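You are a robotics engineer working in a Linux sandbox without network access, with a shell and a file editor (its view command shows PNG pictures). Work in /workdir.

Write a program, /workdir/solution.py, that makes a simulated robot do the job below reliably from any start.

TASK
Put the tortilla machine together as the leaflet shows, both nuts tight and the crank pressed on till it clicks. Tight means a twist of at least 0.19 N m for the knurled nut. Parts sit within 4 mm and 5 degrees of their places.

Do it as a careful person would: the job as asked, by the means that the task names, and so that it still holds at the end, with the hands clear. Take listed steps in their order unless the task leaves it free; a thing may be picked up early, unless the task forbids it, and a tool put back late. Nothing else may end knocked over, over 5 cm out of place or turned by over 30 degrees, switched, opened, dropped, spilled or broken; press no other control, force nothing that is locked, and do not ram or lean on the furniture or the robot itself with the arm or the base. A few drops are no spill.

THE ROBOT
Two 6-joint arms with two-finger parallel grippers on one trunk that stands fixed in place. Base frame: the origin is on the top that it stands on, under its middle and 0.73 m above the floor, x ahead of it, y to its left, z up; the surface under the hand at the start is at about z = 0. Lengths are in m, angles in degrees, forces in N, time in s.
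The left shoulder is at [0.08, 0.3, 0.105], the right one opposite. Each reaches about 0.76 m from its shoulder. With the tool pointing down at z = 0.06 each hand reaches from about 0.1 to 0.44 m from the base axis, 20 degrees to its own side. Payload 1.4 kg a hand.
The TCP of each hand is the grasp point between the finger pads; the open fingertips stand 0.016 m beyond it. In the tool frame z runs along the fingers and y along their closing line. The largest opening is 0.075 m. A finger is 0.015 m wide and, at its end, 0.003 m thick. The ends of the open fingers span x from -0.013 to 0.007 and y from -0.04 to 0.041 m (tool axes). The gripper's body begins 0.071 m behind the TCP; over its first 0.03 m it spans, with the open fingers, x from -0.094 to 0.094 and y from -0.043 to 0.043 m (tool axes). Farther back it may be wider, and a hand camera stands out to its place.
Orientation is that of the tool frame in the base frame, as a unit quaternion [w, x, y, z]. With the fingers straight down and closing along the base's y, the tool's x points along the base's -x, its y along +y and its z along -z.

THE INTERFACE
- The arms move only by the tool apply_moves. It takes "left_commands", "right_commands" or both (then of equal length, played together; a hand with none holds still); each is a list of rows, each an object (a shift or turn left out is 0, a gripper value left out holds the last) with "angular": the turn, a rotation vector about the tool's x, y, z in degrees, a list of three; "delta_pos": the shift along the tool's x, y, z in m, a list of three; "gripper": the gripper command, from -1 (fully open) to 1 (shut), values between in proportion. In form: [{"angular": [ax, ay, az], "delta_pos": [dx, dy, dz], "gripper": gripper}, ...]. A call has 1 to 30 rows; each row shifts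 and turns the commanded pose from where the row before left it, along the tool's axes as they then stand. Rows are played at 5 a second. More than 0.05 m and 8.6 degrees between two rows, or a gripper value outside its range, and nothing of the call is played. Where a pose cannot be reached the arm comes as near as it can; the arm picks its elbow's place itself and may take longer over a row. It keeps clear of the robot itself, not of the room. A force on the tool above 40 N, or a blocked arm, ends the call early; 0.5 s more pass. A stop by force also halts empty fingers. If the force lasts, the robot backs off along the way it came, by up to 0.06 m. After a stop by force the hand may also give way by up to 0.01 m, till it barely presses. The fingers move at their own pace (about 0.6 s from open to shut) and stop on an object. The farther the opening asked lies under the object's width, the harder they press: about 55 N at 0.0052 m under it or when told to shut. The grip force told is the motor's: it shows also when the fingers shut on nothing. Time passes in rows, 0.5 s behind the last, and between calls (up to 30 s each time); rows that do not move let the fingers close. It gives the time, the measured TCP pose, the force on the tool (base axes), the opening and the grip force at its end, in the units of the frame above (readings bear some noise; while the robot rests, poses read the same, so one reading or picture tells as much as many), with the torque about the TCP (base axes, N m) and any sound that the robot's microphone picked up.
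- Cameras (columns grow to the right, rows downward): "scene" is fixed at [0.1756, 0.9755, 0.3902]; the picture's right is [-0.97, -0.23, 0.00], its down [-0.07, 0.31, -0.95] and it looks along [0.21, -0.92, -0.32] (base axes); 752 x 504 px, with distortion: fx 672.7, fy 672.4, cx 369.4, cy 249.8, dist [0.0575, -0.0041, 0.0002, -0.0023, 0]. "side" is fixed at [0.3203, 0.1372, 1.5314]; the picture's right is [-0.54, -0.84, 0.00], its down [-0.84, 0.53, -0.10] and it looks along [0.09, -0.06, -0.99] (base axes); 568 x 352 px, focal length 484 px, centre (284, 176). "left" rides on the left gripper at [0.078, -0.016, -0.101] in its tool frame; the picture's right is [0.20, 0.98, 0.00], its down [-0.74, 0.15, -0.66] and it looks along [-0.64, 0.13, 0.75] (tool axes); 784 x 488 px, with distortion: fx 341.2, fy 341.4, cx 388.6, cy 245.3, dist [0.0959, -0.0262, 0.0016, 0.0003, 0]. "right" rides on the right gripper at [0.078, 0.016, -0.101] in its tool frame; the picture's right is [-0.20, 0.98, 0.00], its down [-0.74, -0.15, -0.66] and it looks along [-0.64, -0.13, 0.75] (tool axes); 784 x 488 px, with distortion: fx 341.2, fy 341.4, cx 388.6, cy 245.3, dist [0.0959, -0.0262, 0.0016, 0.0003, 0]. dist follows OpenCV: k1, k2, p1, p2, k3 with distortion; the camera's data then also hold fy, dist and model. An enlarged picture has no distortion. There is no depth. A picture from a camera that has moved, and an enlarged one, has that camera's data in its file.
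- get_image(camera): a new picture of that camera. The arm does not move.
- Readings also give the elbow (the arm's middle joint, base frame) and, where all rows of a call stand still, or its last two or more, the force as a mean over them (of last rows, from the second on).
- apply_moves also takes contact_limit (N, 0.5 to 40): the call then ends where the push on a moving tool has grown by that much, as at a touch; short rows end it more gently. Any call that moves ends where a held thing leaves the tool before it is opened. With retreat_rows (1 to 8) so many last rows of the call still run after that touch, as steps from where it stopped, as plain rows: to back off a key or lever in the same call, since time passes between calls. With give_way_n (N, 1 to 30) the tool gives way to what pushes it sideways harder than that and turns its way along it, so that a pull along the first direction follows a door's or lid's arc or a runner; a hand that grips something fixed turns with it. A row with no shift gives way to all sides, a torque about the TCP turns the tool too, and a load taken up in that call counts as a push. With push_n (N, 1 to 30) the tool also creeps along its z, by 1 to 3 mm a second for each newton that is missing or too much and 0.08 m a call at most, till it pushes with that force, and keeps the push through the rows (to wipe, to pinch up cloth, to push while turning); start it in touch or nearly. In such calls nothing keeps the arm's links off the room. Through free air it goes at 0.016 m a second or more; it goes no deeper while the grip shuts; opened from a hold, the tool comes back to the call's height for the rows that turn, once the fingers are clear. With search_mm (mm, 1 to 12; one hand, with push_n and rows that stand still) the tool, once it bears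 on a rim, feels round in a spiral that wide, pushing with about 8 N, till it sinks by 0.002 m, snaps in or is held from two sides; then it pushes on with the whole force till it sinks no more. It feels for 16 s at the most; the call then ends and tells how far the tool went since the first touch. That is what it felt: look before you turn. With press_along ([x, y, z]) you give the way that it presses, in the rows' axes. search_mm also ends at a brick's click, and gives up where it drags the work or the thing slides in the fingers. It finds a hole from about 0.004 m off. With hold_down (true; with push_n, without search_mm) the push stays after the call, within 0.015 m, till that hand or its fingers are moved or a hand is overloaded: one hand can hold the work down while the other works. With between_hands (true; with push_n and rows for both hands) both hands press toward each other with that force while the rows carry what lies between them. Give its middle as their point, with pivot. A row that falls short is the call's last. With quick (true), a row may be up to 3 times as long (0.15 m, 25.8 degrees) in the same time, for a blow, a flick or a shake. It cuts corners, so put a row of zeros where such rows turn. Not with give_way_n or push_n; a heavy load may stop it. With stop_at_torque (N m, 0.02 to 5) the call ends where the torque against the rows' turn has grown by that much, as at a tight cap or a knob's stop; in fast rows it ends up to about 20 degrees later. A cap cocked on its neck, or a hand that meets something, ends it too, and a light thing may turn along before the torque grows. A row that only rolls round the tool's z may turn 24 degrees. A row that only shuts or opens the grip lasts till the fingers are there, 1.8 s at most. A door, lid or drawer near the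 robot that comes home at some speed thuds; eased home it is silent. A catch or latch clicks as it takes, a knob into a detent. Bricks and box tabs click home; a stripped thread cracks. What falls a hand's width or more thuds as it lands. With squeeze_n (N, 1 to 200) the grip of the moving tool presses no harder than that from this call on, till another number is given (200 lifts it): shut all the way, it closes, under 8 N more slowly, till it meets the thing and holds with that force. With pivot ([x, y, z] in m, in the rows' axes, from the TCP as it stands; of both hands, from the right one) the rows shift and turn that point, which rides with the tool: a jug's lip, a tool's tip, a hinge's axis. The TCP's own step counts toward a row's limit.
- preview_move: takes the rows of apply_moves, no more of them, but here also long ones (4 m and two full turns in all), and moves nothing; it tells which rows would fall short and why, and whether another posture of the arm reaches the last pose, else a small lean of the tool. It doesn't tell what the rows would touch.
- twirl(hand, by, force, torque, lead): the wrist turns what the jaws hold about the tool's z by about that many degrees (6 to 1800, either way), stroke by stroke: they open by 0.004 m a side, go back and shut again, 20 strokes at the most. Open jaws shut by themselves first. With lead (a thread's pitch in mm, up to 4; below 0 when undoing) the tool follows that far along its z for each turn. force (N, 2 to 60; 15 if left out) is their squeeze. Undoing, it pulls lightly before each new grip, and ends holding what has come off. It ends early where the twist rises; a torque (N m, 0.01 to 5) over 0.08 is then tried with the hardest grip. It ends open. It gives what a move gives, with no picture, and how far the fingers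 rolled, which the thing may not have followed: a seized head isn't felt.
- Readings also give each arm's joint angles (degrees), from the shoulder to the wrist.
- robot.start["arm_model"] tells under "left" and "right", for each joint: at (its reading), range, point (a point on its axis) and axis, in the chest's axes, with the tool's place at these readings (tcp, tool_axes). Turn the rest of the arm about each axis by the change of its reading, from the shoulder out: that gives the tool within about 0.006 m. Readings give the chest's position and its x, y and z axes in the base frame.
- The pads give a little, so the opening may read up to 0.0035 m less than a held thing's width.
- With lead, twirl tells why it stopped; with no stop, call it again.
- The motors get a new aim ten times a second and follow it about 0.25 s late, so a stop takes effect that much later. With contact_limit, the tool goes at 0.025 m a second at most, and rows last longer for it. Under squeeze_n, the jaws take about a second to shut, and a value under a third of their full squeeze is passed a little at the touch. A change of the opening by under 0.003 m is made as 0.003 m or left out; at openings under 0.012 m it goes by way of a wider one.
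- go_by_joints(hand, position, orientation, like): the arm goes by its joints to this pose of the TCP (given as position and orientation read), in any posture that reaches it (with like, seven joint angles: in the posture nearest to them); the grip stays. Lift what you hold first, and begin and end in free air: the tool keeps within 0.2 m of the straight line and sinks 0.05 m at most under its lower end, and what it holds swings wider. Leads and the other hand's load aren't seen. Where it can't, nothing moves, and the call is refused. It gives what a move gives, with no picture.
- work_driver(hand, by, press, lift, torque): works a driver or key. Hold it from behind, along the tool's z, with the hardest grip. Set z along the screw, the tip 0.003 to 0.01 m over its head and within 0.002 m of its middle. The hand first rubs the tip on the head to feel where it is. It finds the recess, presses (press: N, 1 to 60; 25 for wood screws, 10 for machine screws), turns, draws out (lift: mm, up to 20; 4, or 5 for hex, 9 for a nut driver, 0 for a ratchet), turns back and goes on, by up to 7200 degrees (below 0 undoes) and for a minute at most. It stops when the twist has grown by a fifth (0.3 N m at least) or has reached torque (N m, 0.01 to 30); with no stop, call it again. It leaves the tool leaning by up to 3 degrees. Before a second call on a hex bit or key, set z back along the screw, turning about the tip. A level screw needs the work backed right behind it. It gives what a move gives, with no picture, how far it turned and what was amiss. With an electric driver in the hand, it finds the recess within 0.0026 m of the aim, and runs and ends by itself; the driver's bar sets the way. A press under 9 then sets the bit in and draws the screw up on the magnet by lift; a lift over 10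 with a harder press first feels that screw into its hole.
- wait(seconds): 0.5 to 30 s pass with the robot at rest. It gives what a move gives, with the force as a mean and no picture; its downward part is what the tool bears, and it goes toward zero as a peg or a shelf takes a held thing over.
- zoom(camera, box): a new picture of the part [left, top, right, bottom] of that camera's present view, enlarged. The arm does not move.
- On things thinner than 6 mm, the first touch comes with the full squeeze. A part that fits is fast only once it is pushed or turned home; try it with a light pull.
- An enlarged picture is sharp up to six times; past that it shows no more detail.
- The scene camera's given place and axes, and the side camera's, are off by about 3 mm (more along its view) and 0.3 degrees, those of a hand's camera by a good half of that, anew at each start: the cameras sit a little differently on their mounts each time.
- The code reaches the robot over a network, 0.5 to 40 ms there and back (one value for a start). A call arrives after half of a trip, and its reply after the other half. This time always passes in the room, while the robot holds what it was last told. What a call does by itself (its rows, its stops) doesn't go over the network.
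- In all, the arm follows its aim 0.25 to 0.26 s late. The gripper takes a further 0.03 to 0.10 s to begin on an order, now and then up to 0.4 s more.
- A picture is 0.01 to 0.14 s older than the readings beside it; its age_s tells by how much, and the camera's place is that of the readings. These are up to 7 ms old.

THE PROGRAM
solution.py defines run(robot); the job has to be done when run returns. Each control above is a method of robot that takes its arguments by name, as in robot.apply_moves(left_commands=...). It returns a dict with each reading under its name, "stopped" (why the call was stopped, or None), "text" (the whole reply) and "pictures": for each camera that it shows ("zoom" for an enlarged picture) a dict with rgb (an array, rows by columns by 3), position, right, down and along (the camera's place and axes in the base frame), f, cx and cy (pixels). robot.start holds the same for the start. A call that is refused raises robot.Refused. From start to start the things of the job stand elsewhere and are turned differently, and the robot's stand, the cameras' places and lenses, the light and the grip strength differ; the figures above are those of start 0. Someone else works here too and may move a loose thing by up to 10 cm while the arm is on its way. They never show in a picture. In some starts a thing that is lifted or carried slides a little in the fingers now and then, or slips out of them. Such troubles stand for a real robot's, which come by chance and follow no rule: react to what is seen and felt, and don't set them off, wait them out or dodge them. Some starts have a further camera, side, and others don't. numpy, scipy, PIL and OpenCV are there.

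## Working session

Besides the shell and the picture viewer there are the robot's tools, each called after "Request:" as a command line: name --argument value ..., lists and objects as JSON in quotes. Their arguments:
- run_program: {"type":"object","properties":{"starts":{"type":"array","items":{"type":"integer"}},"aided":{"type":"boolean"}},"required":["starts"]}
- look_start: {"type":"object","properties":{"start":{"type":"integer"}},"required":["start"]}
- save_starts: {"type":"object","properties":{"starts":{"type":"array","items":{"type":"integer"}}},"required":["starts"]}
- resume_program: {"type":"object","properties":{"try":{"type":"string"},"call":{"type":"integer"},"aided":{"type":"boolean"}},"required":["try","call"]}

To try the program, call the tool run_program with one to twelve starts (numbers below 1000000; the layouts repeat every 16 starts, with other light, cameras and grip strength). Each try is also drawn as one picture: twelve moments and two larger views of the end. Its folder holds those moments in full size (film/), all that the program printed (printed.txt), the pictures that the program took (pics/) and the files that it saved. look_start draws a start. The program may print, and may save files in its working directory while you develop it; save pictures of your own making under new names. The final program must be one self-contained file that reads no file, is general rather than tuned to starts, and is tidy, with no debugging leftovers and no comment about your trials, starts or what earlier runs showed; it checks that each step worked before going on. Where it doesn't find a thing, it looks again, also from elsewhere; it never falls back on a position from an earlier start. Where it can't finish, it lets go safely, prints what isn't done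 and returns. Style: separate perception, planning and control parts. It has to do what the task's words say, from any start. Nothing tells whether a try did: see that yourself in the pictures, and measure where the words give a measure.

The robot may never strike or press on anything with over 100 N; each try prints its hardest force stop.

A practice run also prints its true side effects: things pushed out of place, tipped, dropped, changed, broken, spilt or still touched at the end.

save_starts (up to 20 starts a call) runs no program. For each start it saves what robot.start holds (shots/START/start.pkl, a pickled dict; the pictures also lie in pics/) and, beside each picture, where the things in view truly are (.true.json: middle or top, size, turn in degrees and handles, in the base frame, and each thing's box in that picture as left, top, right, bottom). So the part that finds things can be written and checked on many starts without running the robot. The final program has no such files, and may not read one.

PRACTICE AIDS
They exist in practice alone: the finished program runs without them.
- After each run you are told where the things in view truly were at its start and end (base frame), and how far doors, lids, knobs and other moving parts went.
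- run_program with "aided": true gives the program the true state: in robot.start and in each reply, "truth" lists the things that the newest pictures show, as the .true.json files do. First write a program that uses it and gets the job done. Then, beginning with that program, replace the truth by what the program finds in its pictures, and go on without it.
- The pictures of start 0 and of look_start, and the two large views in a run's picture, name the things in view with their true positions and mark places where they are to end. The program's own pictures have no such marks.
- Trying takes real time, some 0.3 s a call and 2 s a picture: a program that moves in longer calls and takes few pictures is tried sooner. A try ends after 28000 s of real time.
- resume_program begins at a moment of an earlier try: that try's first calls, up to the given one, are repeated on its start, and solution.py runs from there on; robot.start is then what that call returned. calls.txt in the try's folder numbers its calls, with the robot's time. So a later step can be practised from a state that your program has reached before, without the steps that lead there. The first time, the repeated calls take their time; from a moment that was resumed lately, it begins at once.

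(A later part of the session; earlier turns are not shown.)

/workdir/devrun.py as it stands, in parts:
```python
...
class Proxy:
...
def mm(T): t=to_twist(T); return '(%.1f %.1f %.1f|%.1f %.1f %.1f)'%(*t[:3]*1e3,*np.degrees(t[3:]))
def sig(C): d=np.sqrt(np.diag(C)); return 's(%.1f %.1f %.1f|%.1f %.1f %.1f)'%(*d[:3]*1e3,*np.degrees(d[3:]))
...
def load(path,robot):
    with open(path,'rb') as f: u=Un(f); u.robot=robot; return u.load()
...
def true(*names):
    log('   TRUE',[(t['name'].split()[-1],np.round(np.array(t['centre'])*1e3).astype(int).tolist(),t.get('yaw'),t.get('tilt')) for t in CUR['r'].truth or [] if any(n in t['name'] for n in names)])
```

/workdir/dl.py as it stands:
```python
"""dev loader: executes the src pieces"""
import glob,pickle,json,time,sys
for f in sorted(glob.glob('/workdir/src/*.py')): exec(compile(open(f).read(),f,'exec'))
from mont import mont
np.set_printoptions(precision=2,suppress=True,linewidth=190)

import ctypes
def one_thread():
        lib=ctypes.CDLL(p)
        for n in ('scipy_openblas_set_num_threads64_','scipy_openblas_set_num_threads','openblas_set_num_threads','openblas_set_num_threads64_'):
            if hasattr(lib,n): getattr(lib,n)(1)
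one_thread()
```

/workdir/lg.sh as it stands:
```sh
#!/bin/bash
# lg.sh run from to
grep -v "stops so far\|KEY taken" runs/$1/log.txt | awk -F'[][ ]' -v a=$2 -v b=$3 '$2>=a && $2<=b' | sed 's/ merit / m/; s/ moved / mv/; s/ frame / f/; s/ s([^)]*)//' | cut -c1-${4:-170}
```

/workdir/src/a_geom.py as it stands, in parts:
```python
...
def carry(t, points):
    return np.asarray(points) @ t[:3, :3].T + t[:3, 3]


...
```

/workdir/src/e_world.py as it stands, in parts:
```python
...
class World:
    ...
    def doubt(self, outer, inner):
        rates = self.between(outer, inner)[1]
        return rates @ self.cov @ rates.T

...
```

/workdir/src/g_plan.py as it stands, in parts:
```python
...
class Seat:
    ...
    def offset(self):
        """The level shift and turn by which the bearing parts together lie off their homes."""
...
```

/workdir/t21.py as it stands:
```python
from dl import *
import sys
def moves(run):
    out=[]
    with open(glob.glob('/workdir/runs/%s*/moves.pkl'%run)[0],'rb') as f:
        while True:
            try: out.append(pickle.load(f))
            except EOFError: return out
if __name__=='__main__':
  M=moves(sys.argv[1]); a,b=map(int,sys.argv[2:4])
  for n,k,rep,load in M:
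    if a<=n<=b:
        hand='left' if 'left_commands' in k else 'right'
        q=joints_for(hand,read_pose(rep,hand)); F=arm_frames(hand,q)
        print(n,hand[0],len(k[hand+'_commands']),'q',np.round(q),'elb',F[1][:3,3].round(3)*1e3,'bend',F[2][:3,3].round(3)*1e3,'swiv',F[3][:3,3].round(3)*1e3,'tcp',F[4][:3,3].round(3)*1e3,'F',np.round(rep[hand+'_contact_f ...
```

```bash
cd /workdir && ./lg.sh 025_start18 291 321 200; ./lg.sh 025_start22 283 312 200;  ./lg.sh 025_start16 300 331 200; ./lg.sh 025_start29 293 324 200; ls -la --time-style=full-iso runs/025_start*/log.txt
```

```text
[291 566s]  look l bearing bar m0.86  mv(-0.1 -0.2 -0.0|-0.0 -0.0 -0.2) at (-0.4 68.3 86.5|0.4 0.1 0.3) whit 0.89/377
[291 566s] screwed True askew 0.5
[291 566s] DONE nut (-0.2 68.4 112.9|0.1 0.4 -45.5)
[291 566s] == checkpoint nut cpu 98 mem 596
[293 569s]  look l gear guard m0.85  mv(-2.3 0.8 0.1|0.0 -0.0 0.1) at (139.0 352.1 9.4|0.2 0.1 90.3) -
[295 571s]  look l gear guard m0.85  mv(-0.1 -0.0 0.1|0.0 -0.0 -0.0) at (139.0 351.9 9.4|0.3 0.1 90.3) -
[295 571s] approach gear guard left c2.9 rel12.0 w12.0 (-42.0 -4.0 103.2|0.0 150.0 0.0)
[299 578s]  fingers l 0.0 -> 11.6 F 52.0
[301 579s]  look l gear guard m0.84  mv(2.1 0.0 1.6|-0.2 -0.9 0.5) at (139.2 353.3 35.5|0.2 -2.6 90.4) -
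[303 585s]  look l gear guard m0.55  mv(0.9 -0.6 -0.7|0.0 0.0 0.0) at (1.7 93.1 63.2|-0.1 -0.3 -0.3) blue 0.77/826
[305 586s]  look l gear guard m0.55  mv(-0.6 -1.0 0.1|0.0 0.1 -0.2) at (0.1 94.1 54.2|0.0 -0.2 -0.2) blue 0.80/928
[308 591s]  look l gear guard m0.55  mv(0.3 0.6 -0.2|0.0 0.1 0.1) at (0.4 95.3 53.5|-0.1 -0.0 0.2) blue 0.79/903
[315 598s]  lower 41.5->11.0: 11.3 [ 2. -0. -0.]
[317 599s]  look l gear guard m0.51  mv(-0.9 0.0 0.1|0.1 0.0 0.1) at (-1.0 94.8 24.1|-0.3 -0.4 -0.2) blue 0.80/1051
[320 602s]  look l gear guard m0.81  mv(-0.9 0.5 5.1|1.0 -0.9 0.3) at (-1.9 95.4 17.2|0.7 -1.3 0.0) blue 0.80/1061
[320 602s] PRINT gear guard: the gear guard does not sit right
[320 602s] approach: no grasp
[320 602s] PRINT gear guard: the gear guard cannot be gripped where it lies
[320 602s] approach: no grasp
[320 602s] PRINT gear guard: the gear guard cannot be gripped where it lies
[320 602s] approach: no grasp
[320 602s] PRINT gear guard: the gear guard cannot be gripped where it lies
[320 602s] approach: no grasp
[320 602s] PRINT gear guard: the gear guard cannot be gripped where it lies
[320 602s] approach: no grasp
[320 602s] PRINT gear guard: the gear guard cannot be gripped where it lies
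[320 602s] FAILED gear guard 
[320 602s] == checkpoint gear guard cpu 102 mem 596
[284 576s]  look l gear guard m0.83  mv(0.8 -0.1 -0.1|0.0 -0.0 0.3) at (139.3 354.7 9.6|0.2 -0.0 90.0) -
[286 578s]  look l gear guard m0.84  mv(-0.2 0.1 0.0|-0.0 -0.0 -0.0) at (139.2 354.5 9.6|0.2 -0.0 90.0) -
[286 578s] approach gear guard left c3.1 rel18.0 w12.0 (-39.4 -4.0 104.8|0.0 170.0 0.0)
[290 584s]  fingers l 0.0 -> 11.6 F 55.8
[292 586s]  look l gear guard m0.87  mv(-0.1 -2.2 1.6|-1.1 -0.2 0.3) at (147.9 354.1 45.7|-1.7 -2.2 90.0) -
[294 591s]  look l gear guard m0.67  mv(0.6 2.3 -0.1|0.4 -0.2 0.3) at (-3.7 96.3 65.2|0.6 1.0 0.3) blue 0.81/883
[298 597s]  look l gear guard m0.70  mv(-0.6 -1.3 -0.2|-0.0 -0.4 -0.2) at (-0.7 93.8 53.8|-0.3 -0.4 -0.3) blue 0.76/957
[301 601s]  look l gear guard m0.69  mv(0.1 0.9 0.5|0.0 0.0 0.2) at (-0.3 95.7 53.1|0.1 -0.1 0.1) blue 0.83/998
[306 606s]  lower 41.5->17.0: 17.2 [-0. -1.  0.]
[308 607s]  look l gear guard m0.60  mv(-1.0 -0.2 0.3|0.1 0.0 -0.0) at (-1.2 95.4 28.4|0.0 0.1 0.1) blue 0.86/881
[311 610s]  look l gear guard m0.82  mv(-0.7 -0.9 10.1|1.7 -1.9 -0.2) at (-1.9 94.5 20.5|1.7 -1.7 -0.1) blue 0.80/942
[311 610s] PRINT gear guard: the gear guard does not sit right
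[311 610s] approach: no grasp
[311 610s] PRINT gear guard: the gear guard cannot be gripped where it lies
[311 610s] approach: no grasp
[311 610s] PRINT gear guard: the gear guard cannot be gripped where it lies
[311 610s] approach: no grasp
[311 610s] PRINT gear guard: the gear guard cannot be gripped where it lies
[311 610s] approach: no grasp
[311 610s] PRINT gear guard: the gear guard cannot be gripped where it lies
[311 610s] approach: no grasp
[311 610s] PRINT gear guard: the gear guard cannot be gripped where it lies
[311 610s] FAILED gear guard 
[311 610s] == checkpoint gear guard cpu 106 mem 595
[301 599s]  look l gear guard m0.82  mv(-0.1 1.3 0.0|0.0 0.0 0.3) at (140.5 351.9 9.6|0.1 0.1 90.1) -
[303 600s]  look l gear guard m0.79  mv(0.2 0.0 -0.1|-0.0 0.0 0.0) at (140.4 352.1 9.5|0.1 0.1 90.1) -
[303 600s] approach gear guard left c3.8 rel18.0 w12.0 (-39.4 -4.0 104.8|0.0 170.0 0.0)
[307 606s]  fingers l 0.0 -> 11.7 F 54.9
[309 608s]  look l gear guard m0.86  mv(0.8 0.5 0.9|0.1 -0.4 0.3) at (138.8 351.7 37.1|-2.0 -3.9 90.4) -
[311 613s]  look l gear guard m0.81  mv(0.4 -0.1 -0.7|0.3 -0.0 0.3) at (1.7 94.5 65.6|-0.0 -0.4 0.0) blue 0.85/951
[315 618s]  look l gear guard m0.80  mv(-0.3 -0.6 0.4|-0.1 -0.1 -0.0) at (0.2 93.9 53.8|-0.4 -0.3 -0.0) blue 0.76/930
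[318 622s]  look l gear guard m0.82  mv(-0.7 -0.3 0.6|-0.1 0.0 -0.1) at (-1.2 94.5 53.4|-0.2 0.2 -0.0) blue 0.85/957
[320 625s]  look l gear guard m0.81  mv(-0.3 -0.3 0.3|-0.0 -0.0 0.0) at (-0.6 95.0 53.6|-0.1 -0.1 0.0) blue 0.85/936
[325 630s]  lower 41.5->17.0: 16.3 [ 0. -1.  0.]
[327 631s]  look l gear guard m0.86  mv(-0.4 -0.1 -0.3|-0.1 0.1 -0.1) at (-0.7 94.8 27.8|-0.5 0.2 -0.1) blue 0.83/820
[330 634s]  look l gear guard m0.81  mv(-2.7 -0.0 5.2|2.1 0.2 0.3) at (-3.4 94.8 15.0|1.6 0.4 0.2) blue 0.79/949
[330 634s] PRINT gear guard: the gear guard does not sit right
[330 634s] approach: no grasp
[330 634s] PRINT gear guard: the gear guard cannot be gripped where it lies
[330 634s] approach: no grasp
[330 634s] PRINT gear guard: the gear guard cannot be gripped where it lies
[330 634s] approach: no grasp
[330 634s] PRINT gear guard: the gear guard cannot be gripped where it lies
[330 634s] approach: no grasp
[330 634s] PRINT gear guard: the gear guard cannot be gripped where it lies
[330 634s] approach: no grasp
[330 634s] PRINT gear guard: the gear guard cannot be gripped where it lies
[330 634s] FAILED gear guard 
[330 634s] == checkpoint gear guard cpu 104 mem 598
[294 590s]  look l gear guard m0.83  mv(-1.0 0.5 -0.0|0.1 0.0 0.3) at (141.1 353.0 9.7|0.4 0.5 89.8) -
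[296 592s]  look l gear guard m0.83  mv(0.2 0.2 0.1|0.1 -0.0 -0.0) at (140.9 353.2 9.7|0.5 0.6 89.8) -
[296 592s] approach gear guard left c1.7 rel12.0 w12.0 (-38.8 -4.0 100.9|0.0 170.0 0.0)
[300 598s]  fingers l 0.0 -> 11.7 F 54.9
[302 600s]  look l gear guard m0.80  mv(0.8 -0.4 1.4|-0.5 -0.7 0.4) at (141.4 355.3 45.0|0.6 -0.4 90.4) -
[304 604s]  look l gear guard m0.71  mv(0.9 -0.3 -0.6|-0.1 -0.2 0.3) at (-0.0 94.5 62.3|-0.0 -0.0 0.4) blue 0.86/1063
[306 605s]  look l gear guard m0.72  mv(-1.1 -0.7 0.6|0.0 -0.0 -0.1) at (-1.0 94.0 53.6|-0.0 0.1 -0.5) blue 0.87/1053
[309 610s]  look l gear guard m0.66  mv(-0.1 0.1 0.4|-0.0 -0.1 0.0) at (-1.1 96.4 52.8|0.1 0.0 0.1) blue 0.83/936
[311 612s]  look l gear guard m0.69  mv(0.0 -0.1 -0.0|-0.0 -0.1 0.0) at (0.2 95.3 53.4|-0.1 -0.2 0.1) blue 0.85/921
[318 619s]  lower 41.5->11.0: 10.4 [ 2. -1.  2.]
[320 620s]  look l gear guard m0.51  mv(-0.2 -0.1 -0.2|-0.0 0.1 0.0) at (-1.1 95.4 21.9|-0.1 0.2 0.0) blue 0.84/882
[323 623s]  look l gear guard m0.82  mv(-1.3 -0.8 3.8|-1.8 0.2 0.4) at (-2.3 94.6 13.6|-1.9 0.5 0.4) blue 0.87/779
[323 623s] DONE gear guard (-2.3 94.6 13.6|-1.9 0.5 0.4)
[323 623s] == checkpoint gear guard cpu 103 mem 598
-rw-r--r-- 1 agent agent 49579 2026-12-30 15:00:15.753091421 +0000 runs/025_start16/log.txt
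-rw-r--r-- 1 agent agent 28531 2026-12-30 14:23:09.638221659 +0000 runs/025_start18/log.txt
-rw-r--r-- 1 agent agent 27870 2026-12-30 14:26:53.533006970 +0000 runs/025_start22/log.txt
-rw-r--r-- 1 agent agent 27057 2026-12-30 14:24:14.693046970 +0000 runs/025_start25/log.txt
-rw-r--r-- 1 agent agent 27784 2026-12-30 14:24:38.185440503 +0000 runs/025_start29/log.txt
```

```bash
cd /workdir && cat crop.py ovs.py | head -40; python crop.py 025_start22 308:o 311:o 311 313:o
```

```text
"""crop.py run call:x0,y0,x1,y1[:o] ... (coordinates as in the overlay; o = overlay instead of raw)"""
import sys,cv2,numpy as np,glob,os
def pictures(run):
    calls=[l.split() for l in open('/workdir/runs/%s/calls.txt'%run)]; ns=[int(c[0]) for c in calls if c[3]=='get_image']
    fs=sorted((f for f in glob.glob('/workdir/runs/%s/pics/*.png'%run) if not os.path.basename(f).startswith('000')),key=lambda f:int(os.path.basename(f).split('_')[0]))
    return dict(zip(ns[-len(fs):],fs))
ims=[]; box=None
for a in sys.argv[1:]:
    if '_start' in a or a=='rp': run=a; continue
    f,*b=a.split(':')
    if b and ',' in b[0]: box=list(map(int,b[0].split(',')))
    x0,y0,x1,y1=box
    im=(cv2.imread('runs/%s/ov/%04d.jpg'%(run,int(f))) if 'o' in b else cv2.imread(pictures(run)[int(f)])[::-1,::-1])[y0:y1,x0:x1]
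    s=min(500/im.shape[1],400/im.shape[0]); im=cv2.resize(im,None,fx=s,fy=s,interpolation=cv2.INTER_CUBIC); cv2.putText(im,f,(5,20),0,0.6,(255,0,255),2); ims.append(im)
H,W=max(i.shape[0] for i in ims),max(i.shape[1] for i in ims); ims=[np.pad(i,((0,H-i.shape[0]),(0,W-i.shape[1]),(0,0))) for i in ims]
while len(ims)>3 and len(ims)%3: ims.append(ims[0]*0)
cv2.imwrite('v/a.jpg',np.vstack([np.hstack(ims[i:i+3]) for i in range(0,len(ims),3)]))
import sys,cv2,numpy as np,glob
run='runs/'+sys.argv[1]; ims=[]
crop='c' in sys.argv
for n in [a for a in sys.argv[2:] if a.isdigit()]:
    im=cv2.imread('%s/ov/%04d.jpg'%(run,int(n)))
    if crop: im=cv2.resize(im[120:420,160:640],(784,488),interpolation=cv2.INTER_CUBIC)
    cv2.putText(im,n,(5,20),0,0.7,(255,0,255),2); ims.append(im)
while len(ims)%2 and len(ims)>1: ims.append(ims[0]*0)
cv2.imwrite('v/a.jpg',ims[0] if len(ims)==1 else np.vstack([np.hstack(ims[i:i+2]) for i in range(0,len(ims),2)]))Traceback (most recent call last):
  File "/workdir/crop.py", line 12, in <module>
    x0,y0,x1,y1=box
    ^^^^^^^^^^^
TypeError: cannot unpack non-iterable NoneType object
```

View /workdir/v/a.jpg

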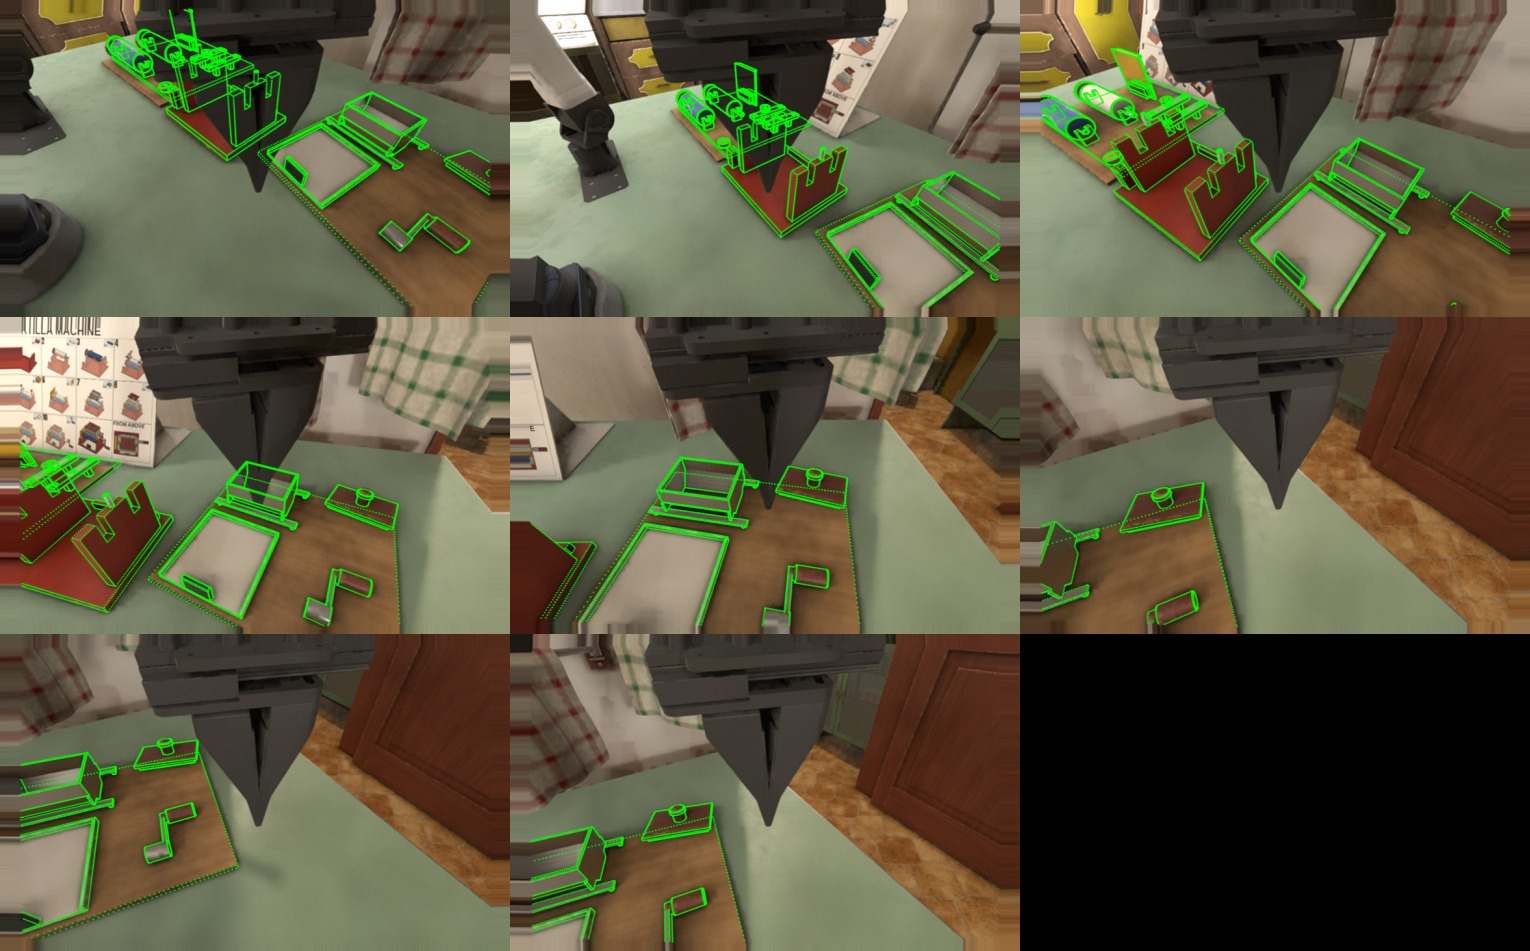

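```bash
cd /workdir && python ovs.py 025_start22 308 311
```

```text
(no output)
```

View /workdir/v/a.jpg

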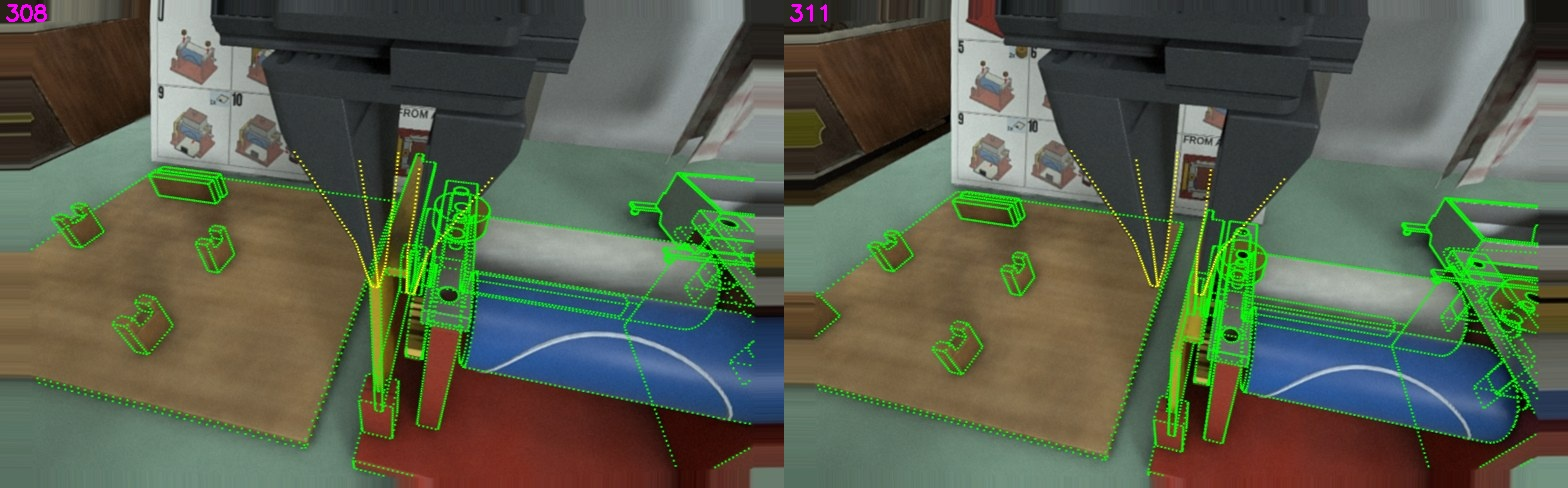

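```bash
cd /workdir && ./lg.sh 025_start16 331 440 170
```

```text
[334 647s]  look r hopper m0.73  mv(0.7 0.1 0.5|0.0 -0.1 -0.0) at (168.2 -269.7 5.6|4.0 -0.2 177.2) -
[336 649s]  look r hopper m0.70  mv(0.4 -2.9 -0.6|-0.1 -0.1 0.2) at (167.9 -266.8 5.0|4.3 -0.3 177.3) -
[336 649s] approach hopper right c1.6 rel0.0 w3.0 (35.4 -13.9 49.4|116.4 116.4 -20.5)
[340 656s]  fingers r 0.0 -> 2.6 F 54.9
[342 657s]  look r hopper m0.79  mv(-0.0 1.2 0.4|-0.2 0.1 0.2) at (164.6 -268.3 30.2|4.9 0.0 177.6) -
[344 662s]  look r hopper m0.80  mv(-3.1 -1.2 -2.9|-0.0 0.2 0.2) at (3.4 3.5 130.4|0.9 -1.0 -179.9) bear 0.84/204
[348 668s]  look r hopper m0.79  mv(0.8 -0.3 -0.9|0.2 -0.1 0.2) at (-1.4 -1.1 115.4|0.0 0.7 179.9) fram 0.71/419
[351 672s]  look r hopper m0.77  mv(-0.6 0.1 -0.8|-0.0 -0.0 -0.1) at (-0.8 0.5 114.9|0.1 0.0 179.5) fram 0.66/479
[353 674s]  lower 11.5->-1.0: 6.8 [2. 1. 1.]
[357 686s]  wiggle False
[359 687s]  look r hopper m0.74  mv(0.9 0.7 0.2|1.6 -0.1 0.1) at (-0.3 0.4 110.5|-1.2 1.9 179.6) fram 0.75/439
[361 694s]  lookout True [ 10.   8.  81.  84.  75. -30.]
[364 697s]  look r hopper m0.78  mv(-0.3 0.1 -0.2|-0.0 0.1 -0.0) at (0.3 -1.1 117.8|-0.3 0.0 179.6) fram 0.70/450
[365 697s]  look l hopper m0.64  mv(0.3 0.8 0.4|0.2 -0.2 -0.4) at (0.1 -1.9 118.2|0.0 0.4 179.2) gear 0.89/659
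[368 702s]  look r hopper m0.77  mv(-0.0 -0.4 -0.3|-0.1 0.2 0.2) at (-1.3 -0.9 114.9|-0.2 0.1 179.8) fram 0.72/438
[369 702s]  look l hopper m0.64  mv(0.3 0.4 0.3|0.2 -0.1 -0.2) at (-1.6 -1.3 115.2|-0.1 0.5 179.6) gear 0.88/725
[372 707s]  look r hopper m0.78  mv(-0.7 -0.3 -0.2|-0.2 0.1 0.2) at (-0.9 0.4 116.8|-0.2 0.2 179.8) fram 0.69/466
[373 707s]  look l hopper m0.65  mv(0.2 0.5 0.4|0.2 -0.1 -0.2) at (-1.0 -0.0 117.2|-0.0 0.5 179.6) gear 0.90/725
[375 710s]  lower 11.5->-1.0: 7.8 [5. 6. 5.]
[379 722s]  wiggle False
[381 723s]  look r hopper m0.77  mv(0.3 -0.3 -0.6|0.2 0.1 0.3) at (0.5 0.2 111.9|-1.4 0.3 179.5) fram 0.72/439
[385 728s]  look r hopper m0.77  mv(-0.5 -0.1 -0.2|-0.0 0.1 0.0) at (-1.2 0.5 115.6|-0.1 0.4 179.5) fram 0.67/504
[386 728s]  look l hopper m0.65  mv(0.2 0.8 0.5|0.3 -0.1 -0.3) at (-1.4 -0.3 116.1|0.1 0.9 179.2) gear 0.88/725
[388 731s]  lower 11.5->-1.0: 7.6 [4. 6. 2.]
[392 742s]  wiggle False
[394 743s]  look r hopper m0.78  mv(0.3 -0.6 -0.5|-0.2 0.1 0.4) at (-0.1 -0.2 112.5|-1.0 0.1 179.7) fram 0.70/435
[398 749s]  look r hopper m0.77  mv(-0.4 -0.2 -0.2|-0.1 0.0 0.0) at (0.2 0.5 116.1|-0.2 0.3 179.6) fram 0.74/455
[399 749s]  look l hopper m0.63  mv(0.2 0.7 0.5|0.2 -0.1 -0.2) at (-0.0 -0.2 116.5|-0.1 0.6 179.3) gear 0.88/722
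[401 752s]  lower 11.5->-1.0: 9.4 [1. 2. 2.]
[402 754s]  wiggle True
[403 755s]  lower 7.4->-1.0: 7.1 [0. 2. 2.]
[407 767s]  wiggle False
[409 768s]  look r hopper m0.74  mv(0.3 -0.4 -0.4|0.1 0.1 0.2) at (0.3 0.4 111.5|-0.5 0.2 179.7) fram 0.72/439
[410 769s] PRINT hopper: the hopper does not go in
[411 770s]  fingers r 0.0 -> 2.6 F 55.0
[414 776s]  look r hopper m0.76  mv(-0.6 -0.7 0.4|-0.1 0.1 0.1) at (-0.7 0.5 131.5|0.0 0.0 179.8) fram 0.70/444
[418 781s]  look r hopper m0.74  mv(-0.9 0.7 -0.2|0.2 0.1 0.0) at (-1.0 -1.4 118.2|-0.3 0.1 179.6) fram 0.68/499
[421 786s]  look r hopper m0.78  mv(0.0 0.2 -0.1|0.1 -0.0 0.0) at (-0.7 0.4 116.3|0.2 -0.1 179.7) fram 0.71/424
[423 788s]  lower 11.5->-1.0: 7.6 [3. 3. 3.]
[427 800s]  wiggle False
[429 801s]  look r hopper m0.78  mv(1.0 -0.6 -0.3|0.1 -0.1 0.1) at (-0.5 0.3 111.6|-0.9 0.7 179.6) fram 0.71/442
[431 807s]  lookout True [ 10.   8.  81.  84.  75. -30.]
[434 811s]  look r hopper m0.75  mv(-0.8 0.1 -0.5|0.0 0.0 -0.1) at (-0.8 0.0 113.4|0.0 0.4 179.6) fram 0.72/475
[435 811s]  look l hopper m0.64  mv(0.3 1.3 0.4|0.2 -0.1 -0.4) at (-1.1 -1.2 113.8|0.2 0.7 179.2) gear 0.89/726
[438 816s]  look r hopper m0.76  mv(0.4 -0.9 0.1|-0.2 0.1 0.3) at (-0.9 0.2 116.6|-0.4 0.0 179.6) fram 0.74/438
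[439 816s]  look l hopper m0.65  mv(0.3 0.6 0.1|0.2 -0.1 -0.3) at (-1.1 -0.3 116.8|-0.3 0.4 179.3) gear 0.87/732
```

```bash
cd /workdir && python crop.py 025_start16 351:150,100,650,480:o 351 359 373:200,150,700,480:o 373 228:200,150,600,450
```

```text
(no output)
```

View /workdir/v/a.jpg

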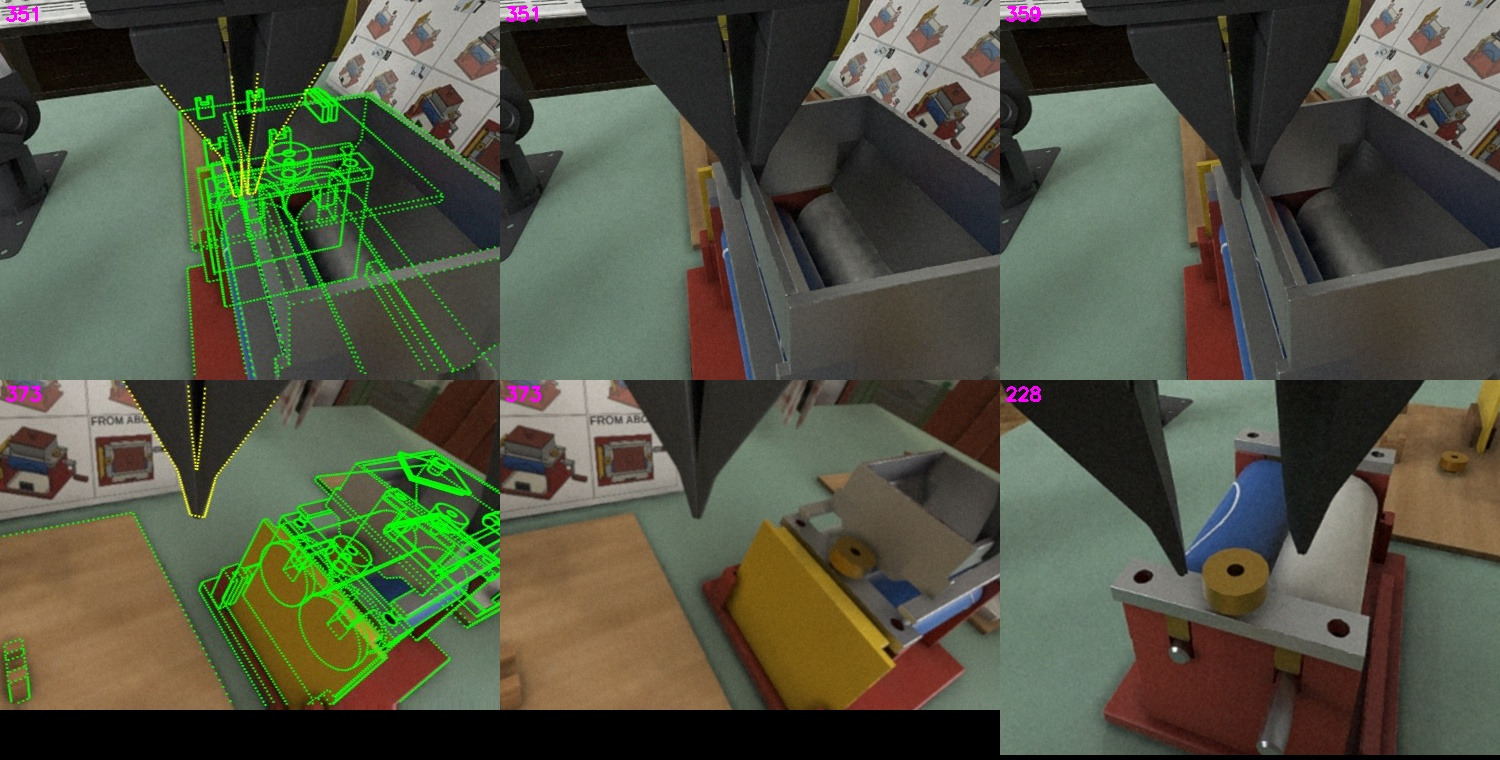

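```bash
cd /workdir && for s in 18 22 25 29; do echo == $s; awk '/checkpoint gear guard/{f=1} f{print} /checkpoint hopper/{f=0}' runs/025_start$s/log.txt | grep -E "lower|wiggle|approach"; done; cat > t35.py <<'EOF'
from devrun import *
class R: start=None; Refused=Exception
for a in sys.argv[1:]:
    run,n=a.split(':'); job=load('runs/%s/st/%s.pkl'%(run,n),Proxy(R))
    print(a)
    for seat in job.seats[2:4]:
        holes=np.array([[-40,0,26.7],[40,0,26.7]])*MM
        print('  ',mm(seat.lie()),((carry(seat.lie(),holes)-carry(seat.home,holes))[:,:2]*1e3).round(1).tolist(),sig(job.world.doubt(job.frame,seat.part)))
    print('  offset',mm(job.seats[7].offset()))
EOF
python t35.py 025_start16:228 025_start16:330 025_start16:821 025_start18:320 025_start22:311 025_start25:316 025_start29:323
```

```text
== 18
[324 609s] approach hopper left c1.2 rel0.0 w3.0 (5.0 -49.5 48.6|173.9 0.0 -46.6)
[342 636s]  lower 11.5->-1.0: 0.9 [ 1. -1.  0.]
== 22
[316 621s] approach hopper right c1.8 rel0.0 w3.0 (-5.7 -49.5 47.7|0.0 140.0 0.0)
[333 647s]  lower 11.5->-1.0: 1.4 [1. 2. 2.]
== 25
[323 644s] approach hopper right c0.6 rel0.0 w3.0 (-35.4 -4.1 49.4|-116.4 116.4 20.5)
[340 669s]  lower 11.5->-1.0: 1.3 [ 2.  2. -0.]
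== 29
[331 639s] approach hopper right c1.2 rel0.0 w3.0 (35.4 -13.9 49.4|116.4 116.4 -20.5)
[352 670s]  lower 11.5->-1.0: 1.6 [3. 4. 2.]
025_start16:228
   (-0.8 -69.1 86.9|-0.4 0.2 1.2) [[-0.7, -1.4], [-0.7, 0.4]] s(0.2 0.3 0.2|0.3 0.1 0.4)
   (0.2 69.1 86.5|0.4 -0.1 -0.3) [[0.1, 0.6], [0.1, 0.3]] s(0.1 0.2 0.1|0.4 0.2 0.2)
  offset (-0.3 -0.0 0.0|0.0 0.0 -0.2)
025_start16:330
   (-1.3 -68.6 86.7|-0.5 0.4 0.8) [[-1.1, -0.5], [-1.1, 0.5]] s(0.2 0.2 0.1|0.3 0.1 0.2)
   (0.1 69.0 86.6|0.1 -0.2 -0.3) [[0.0, 0.8], [0.0, 0.3]] s(0.2 0.2 0.1|0.3 0.1 0.2)
  offset (-0.6 0.2 0.0|0.0 0.0 -0.4)
025_start16:821
   (-0.8 -69.2 86.8|-0.5 0.2 0.4) [[-0.7, -0.9], [-0.7, -0.3]] s(0.1 0.1 0.1|0.2 0.1 0.1)
   (0.1 68.8 86.9|-0.4 -0.1 -0.6) [[0.1, 1.0], [0.1, 0.2]] s(0.1 0.1 0.1|0.2 0.1 0.1)
  offset (-0.3 -0.1 0.0|0.0 0.0 -0.3)
025_start18:320
   (-0.8 -68.3 86.1|0.1 -0.1 0.2) [[-0.8, -0.1], [-0.8, 0.1]] s(0.1 0.1 0.1|0.3 0.1 0.1)
   (-0.3 68.2 86.5|0.4 0.1 0.4) [[-0.3, -0.6], [-0.3, -0.1]] s(0.2 0.2 0.1|0.3 0.1 0.2)
  offset (-0.6 -0.1 0.0|0.0 0.0 -0.1)
025_start22:311
   (0.2 -67.4 86.3|-0.3 0.3 -0.2) [[0.4, 1.3], [0.4, 0.9]] s(0.1 0.1 0.1|0.3 0.1 0.1)
   (-0.9 69.2 86.6|0.0 0.1 -0.1) [[-0.8, 0.8], [-0.8, 0.7]] s(0.2 0.2 0.1|0.3 0.1 0.2)
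  offset (-0.3 0.9 0.0|0.0 0.0 0.4)
025_start25:316
   (0.2 -68.1 86.5|-0.0 0.2 -0.7) [[0.3, 0.7], [0.3, -0.2]] s(0.1 0.1 0.1|0.3 0.1 0.2)
   (0.0 68.0 86.5|-0.3 0.1 0.3) [[0.1, -0.5], [0.1, -0.1]] s(0.2 0.2 0.1|0.3 0.1 0.2)
  offset (0.1 -0.1 0.0|0.0 0.0 0.0)
025_start29:323
   (-0.1 -68.0 86.6|-0.6 0.3 -0.1) [[0.0, 0.7], [0.0, 0.6]] s(0.1 0.1 0.1|0.3 0.1 0.2)
   (0.2 68.5 86.4|0.7 -0.3 0.5) [[0.1, -0.5], [0.1, 0.1]] s(0.1 0.1 0.1|0.3 0.1 0.2)
  offset (0.1 0.2 0.0|0.0 0.0 -0.0)
```

```bash
cd /workdir && python - <<'EOF'
import json,glob
seen={}
for f in sorted(glob.glob('shots/*/pics/*.true.json')):
    j=json.load(open(f)); L=j if isinstance(j,list) else j.get('things',j)
    for t in L:
        if not t.get('tilt'): seen.setdefault(t['name'],t)
for n,t in seen.items(): print(n,{k:v for k,v in t.items() if k not in('name','box')})
EOF
cat m_frame.py | head -50
```

```text
tortilla machine frame {'centre': [0.325, 0.045, 0.062], 'size': [0.184, 0.15, 0.123], 'yaw': -90.0, 'tilt': 0, 'foot_top_z': [0.0, 0.123]}
bearing bar {'centre': [0.432, 0.434, 0.022], 'size': [0.018, 0.1, 0.027], 'yaw': -174.0, 'tilt': 0, 'foot_top_z': [0.008, 0.035]}
gear guard {'centre': [0.469, 0.385, 0.058], 'size': [0.012, 0.106, 0.099], 'yaw': 0.0, 'tilt': 0, 'foot_top_z': [0.008, 0.107]}
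hopper lid {'centre': [0.462, -0.392, 0.025], 'size': [0.104, 0.076, 0.034], 'yaw': -128.0, 'tilt': 0, 'foot_top_z': [0.008, 0.042]}
tortilla slide {'centre': [0.323, -0.198, 0.023], 'size': [0.121, 0.124, 0.03], 'yaw': -94.0, 'tilt': 0, 'foot_top_z': [0.008, 0.038]}
knurled nut {'centre': [0.436, 0.292, 0.016], 'size': [0.025, 0.025, 0.015], 'yaw': 30.0, 'tilt': 0, 'foot_top_z': [0.008, 0.023]}
parts board {'centre': [0.38, 0.315, 0.02], 'size': [0.3, 0.25, 0.039], 'yaw': -90.0, 'tilt': 0, 'foot_top_z': [0.0, 0.039]}
tortilla machine leaflet {'centre': [0.625, 0.3, 0.133], 'size': [0.42, 0.193, 0.265], 'yaw': -90.0, 'tilt': 0, 'foot_top_z': [0.0, 0.265]}
glass cloth {'centre': [0.665, -0.192, 0.151], 'corners': [[0.765, -0.255, 0.113], [0.584, -0.11, 0.239], [0.566, -0.131, 0.205], [0.744, -0.273, 0.092]], 'top_z': 0.261, 'own_corners': [[0.763, -0.255, 0.049], [0.587, -0.117, 0.047], [0.576, -0.129, 0.05], [0.745, -0.27, 0.05]], 'lies_open': 0.13}
dough hopper {'centre': [0.459, -0.188, 0.034], 'size': [0.148, 0.09, 0.052], 'yaw': -81.0, 'tilt': 0, 'foot_top_z': [0.008, 0.06]}
pot cloth {'centre': [0.656, -0.334, 0.222], 'corners': [[0.753, -0.28, 0.175], [0.739, -0.252, 0.134], [0.55, -0.384, 0.314], [0.573, -0.416, 0.193]], 'top_z': 0.321, 'own_corners': [[0.739, -0.252, 0.134], [0.563, -0.382, 0.12], [0.57, -0.412, 0.143], [0.751, -0.277, 0.127]], 'lies_open': 0.14}
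second towel arm {'centre': [0.657, -0.406, 0.28], 'handles': [[0.5, -0.392, 0.28]], 'moves': 'turns', 'axis': [0.0, 0.0, 1.0], 'pivot': [0.819, -0.42, 0.28], 'now': 77.0, 'shut_open': [0.0, 122.0]}
from dv import *
def frame(p):
    g=type('P',(),p); c=g.c
    S=[box((-g.bx,g.bx),(g.by0,g.by1),(0,g.bz))]
    for s in (-1,1):
        y0,y1=sorted((s*g.wi,s*g.wo))
        S.append(box((-g.wx,g.wx),(y0,y1),(g.bz,g.sz)))
        for x0,x1 in ((-g.wx,-g.s1),(-g.s0,g.s0),(g.s1,g.wx)):
            S.append(tapered([((x0,x1),(y0,y1),g.sz),((x0,x1),(y0,y1),g.wz-g.cz),((x0+c,x1-c),(y0+c,y1-c),g.wz)]))
        S.append(turned(2,[(g.wz,g.sr),(g.tz-1,g.sr),(g.tz,g.sr-0.8)],centre=(0,s*(g.wi+g.wo)/2)))
        for xs,ys in (((g.px1,g.px2),(g.py0,g.py3)),((g.px0,g.px1),(g.py0,g.py1)),((g.px0,g.px1),(g.py2,g.py3))):
            xs=np.sort(s*np.array(xs)); ys=np.array(ys); e=np.array([g.pc,-g.pc]); ex=e*(np.abs(xs)!=g.px1)
            S.append(tapered([(xs,ys,g.bz),(xs,ys,g.pz-g.pcz),(xs+ex,ys+e,g.pz)]))
    S.append(box((g.kx0,g.kx1),(-g.ky,g.ky),(g.bz,g.kz)))
    return Shape(S)
par=dict(bx=75,by0=-79,by1=105,bz=10,wi=61,wo=73,wx=52,sz=76,s0=18,s1=30,wz=103,c=2,cz=2,sr=3,tz=123,px0=47,px1=54,px2=59,py0=88,py1=92,py2=97,py3=101,pz=50,kx0=62,kx1=68,ky=50,kz=22)
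if __name__=='__main__':
    P=pickle.load(open('runs/007_start8/pics.pkl','rb'))
    V=[View(p[2]) for p in P]; W=shift(0.325,0.032,0); sh=frame(par)
    Ts=[];ims=[]
    for v in V:
        T0=inverse(v.read)@W; A=adjoint(inverse(T0))
        T,q=fit(v,sh,T0,A@spread(10,10,10,4,4,4)@A.T,Ls=(40,24,12,6)); Ts.append(T); print(q,gap(inverse(T),inverse(T0)))
        ims.append(draw(v,[(sh,T)])[150:,150:650])
    pickle.dump(Ts,open('v/fr_Ts.pkl','wb'))
    mont('v/a.jpg',ims[:12],3)
```

```bash
cd /workdir
cat t24.py; grep -h " survey " runs/025_start*/log.txt | grep -v checkpoint | cut -c1-400
```

```text
from devrun import *
from t21 import moves
import sys
run=sys.argv[1]; s=int(run.split('start')[1]); fy=[t for t in truth_list(s) if 'frame' in t['name']][0]['centre'][1]
ck=sorted(glob.glob('runs/%s/st/*.pkl'%run),key=lambda p:int(p.split('/')[-1][:-4]))[-1]
job=load(ck,None); st=pickle.load(open(f'shots/{s%16}/start.pkl','rb'))
piv=np.array([0.856,fy-0.368])
rods={'second':((0.455,fy-0.333),0.28),'lowest':((0.535,fy-0.128),0.25),'third':((0.525,fy-0.58),0.31)}
def dist(P,tip,z):
    a=np.r_[piv,z]; b=np.r_[tip,z]; t=np.clip((P-a)@(b-a)/((b-a)@(b-a)),0,1)
    return np.linalg.norm(P-a-t[:,None]*(b-a),axis=1)-0.009
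W=Shape([box((-30, 74), (-35, 35), (-35, 35)), turned(2,[(-30,29),(95,29)],centre=(74,0))]); WP=np.vstack([W.points,W.spots])
aim={h:read_pose(st,h) for h in HANDS}
for n,k,rep,ld in moves(run):
    if 'right_commands' not in k: continue
    tool=job.world.tools['right']; end=read_pose(rep,'right'); rows=k['right_commands']
    T=aim['right']; out=[]
    for r in rows:
        T=T@from_twist(np.r_[r.get('delta_pos',[0,0,0]),np.radians(r.get('angular',[0,0,0]))]); out.append(T)
    aim['right']=T if not rep['stopped'] else end
    best=(1,)
    for i,T in enumerate(out):
        q=joints_for('right',T)
        if np.isnan(q).any(): continue
        F=arm_frames('right',tool.true_joints(q))
        for nm,P in (('wrist',carry(F[2],WP)),('palm',carry(F[4],PALM))):
            for rn,(tip,z) in rods.items():
                best=min(best,(dist(P+tool.offset,tip,z).min(),nm,rn,i))
    lean=[x for x in rep if 'leant' in x]
    if best[0]<0.012 or lean: print(n,'%.0f'%(best[0]*1e3),best[1:],len(rows),lean,ld)
[38 49s] survey frame [-1  1  0] 0; whit [-3  2  2] 0; blue [-3  2  2] 0; bar [-1  3  0] 10; bar [-3  3  0] 1; guard [-2  3  0] 1; hopper [ 1 -1 -1] 3; lid [-3  1  0] 3; slide [-4 12  8] 1; nut [-2  3  0] 0; nut [-2  2 -1] 1; crank [ 0 -2  0] 1; board [-3  2  0] 0; board [-1 -1  0] 0 rack [ 55. -26.]
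[38 50s] survey frame [ 0 -5 -1] 0; whit [ 2 -5  1] 0; blue [ 1 -4  1] 0; bar [ 2 -5 -1] 1; bar [ 1 -5  0] 0; guard [ 3 -5 -1] 1; hopper [ 0 -8 -1] 1; lid [  1 -10  -1] 9; slide [-11   4  10] 2 !!!; nut [ 1 -5 -1] 0; nut [ 2 -3 -2] 0; crank [-2 -8 -1] 1; board [-1 -8  0] 1; board [ 1 -5  0] 0 rack [  3. -11.]
[38 49s] survey frame [0 1 0] 0; whit [-1  2  2] 0; blue [0 3 3] 1; bar [1 1 0] 1; bar [1 0 0] 10; guard [0 2 1] 0; hopper [ 2  0 -2] 2; lid [ 3 -4 -3] 1; slide [-1 -1  0] 0; nut [0 2 1] 1; nut [ 0  2 -1] 0; crank [-1 -1 -2] 0; board [0 2 0] 0; board [-1 -1  0] 0 rack [ 2. -4.]
[38 49s] survey frame [-2  1 -1] 0; whit [-4  2  2] 1; blue [-4  2  2] 0; bar [-4  3  0] 1; bar [-3  2  0] 2; guard [-3  3  0] 1; hopper [ 0 -1 -3] 2; lid [-1  0 -2] 2; slide [-2  4  2] 1; nut [-3  3  0] 0; nut [-3  2 -1] 1; crank [-3  0  1] 1; board [-4  2  0] 0; board [-4 -1  0] 0 rack [ -2. -17.]
[38 48s] survey frame [-1  2 -1] 1; whit [-4  3  1] 1; blue [-4  2  2] 1; bar [-3  4  0] 1; bar [-3  4  0] 1; guard [-3  4  0] 1; hopper [ 2  1 -1] 0; lid [-18   9  13] 2 !!!; slide [ 1 -1  0] 0; nut [-2  4 -1] 0; nut [-3  2  0] 1; crank [ 2 -1 -1] 1; board [-3  3  0] 0; board [-1  0  0] 0 rack [ -5. -15.]
```

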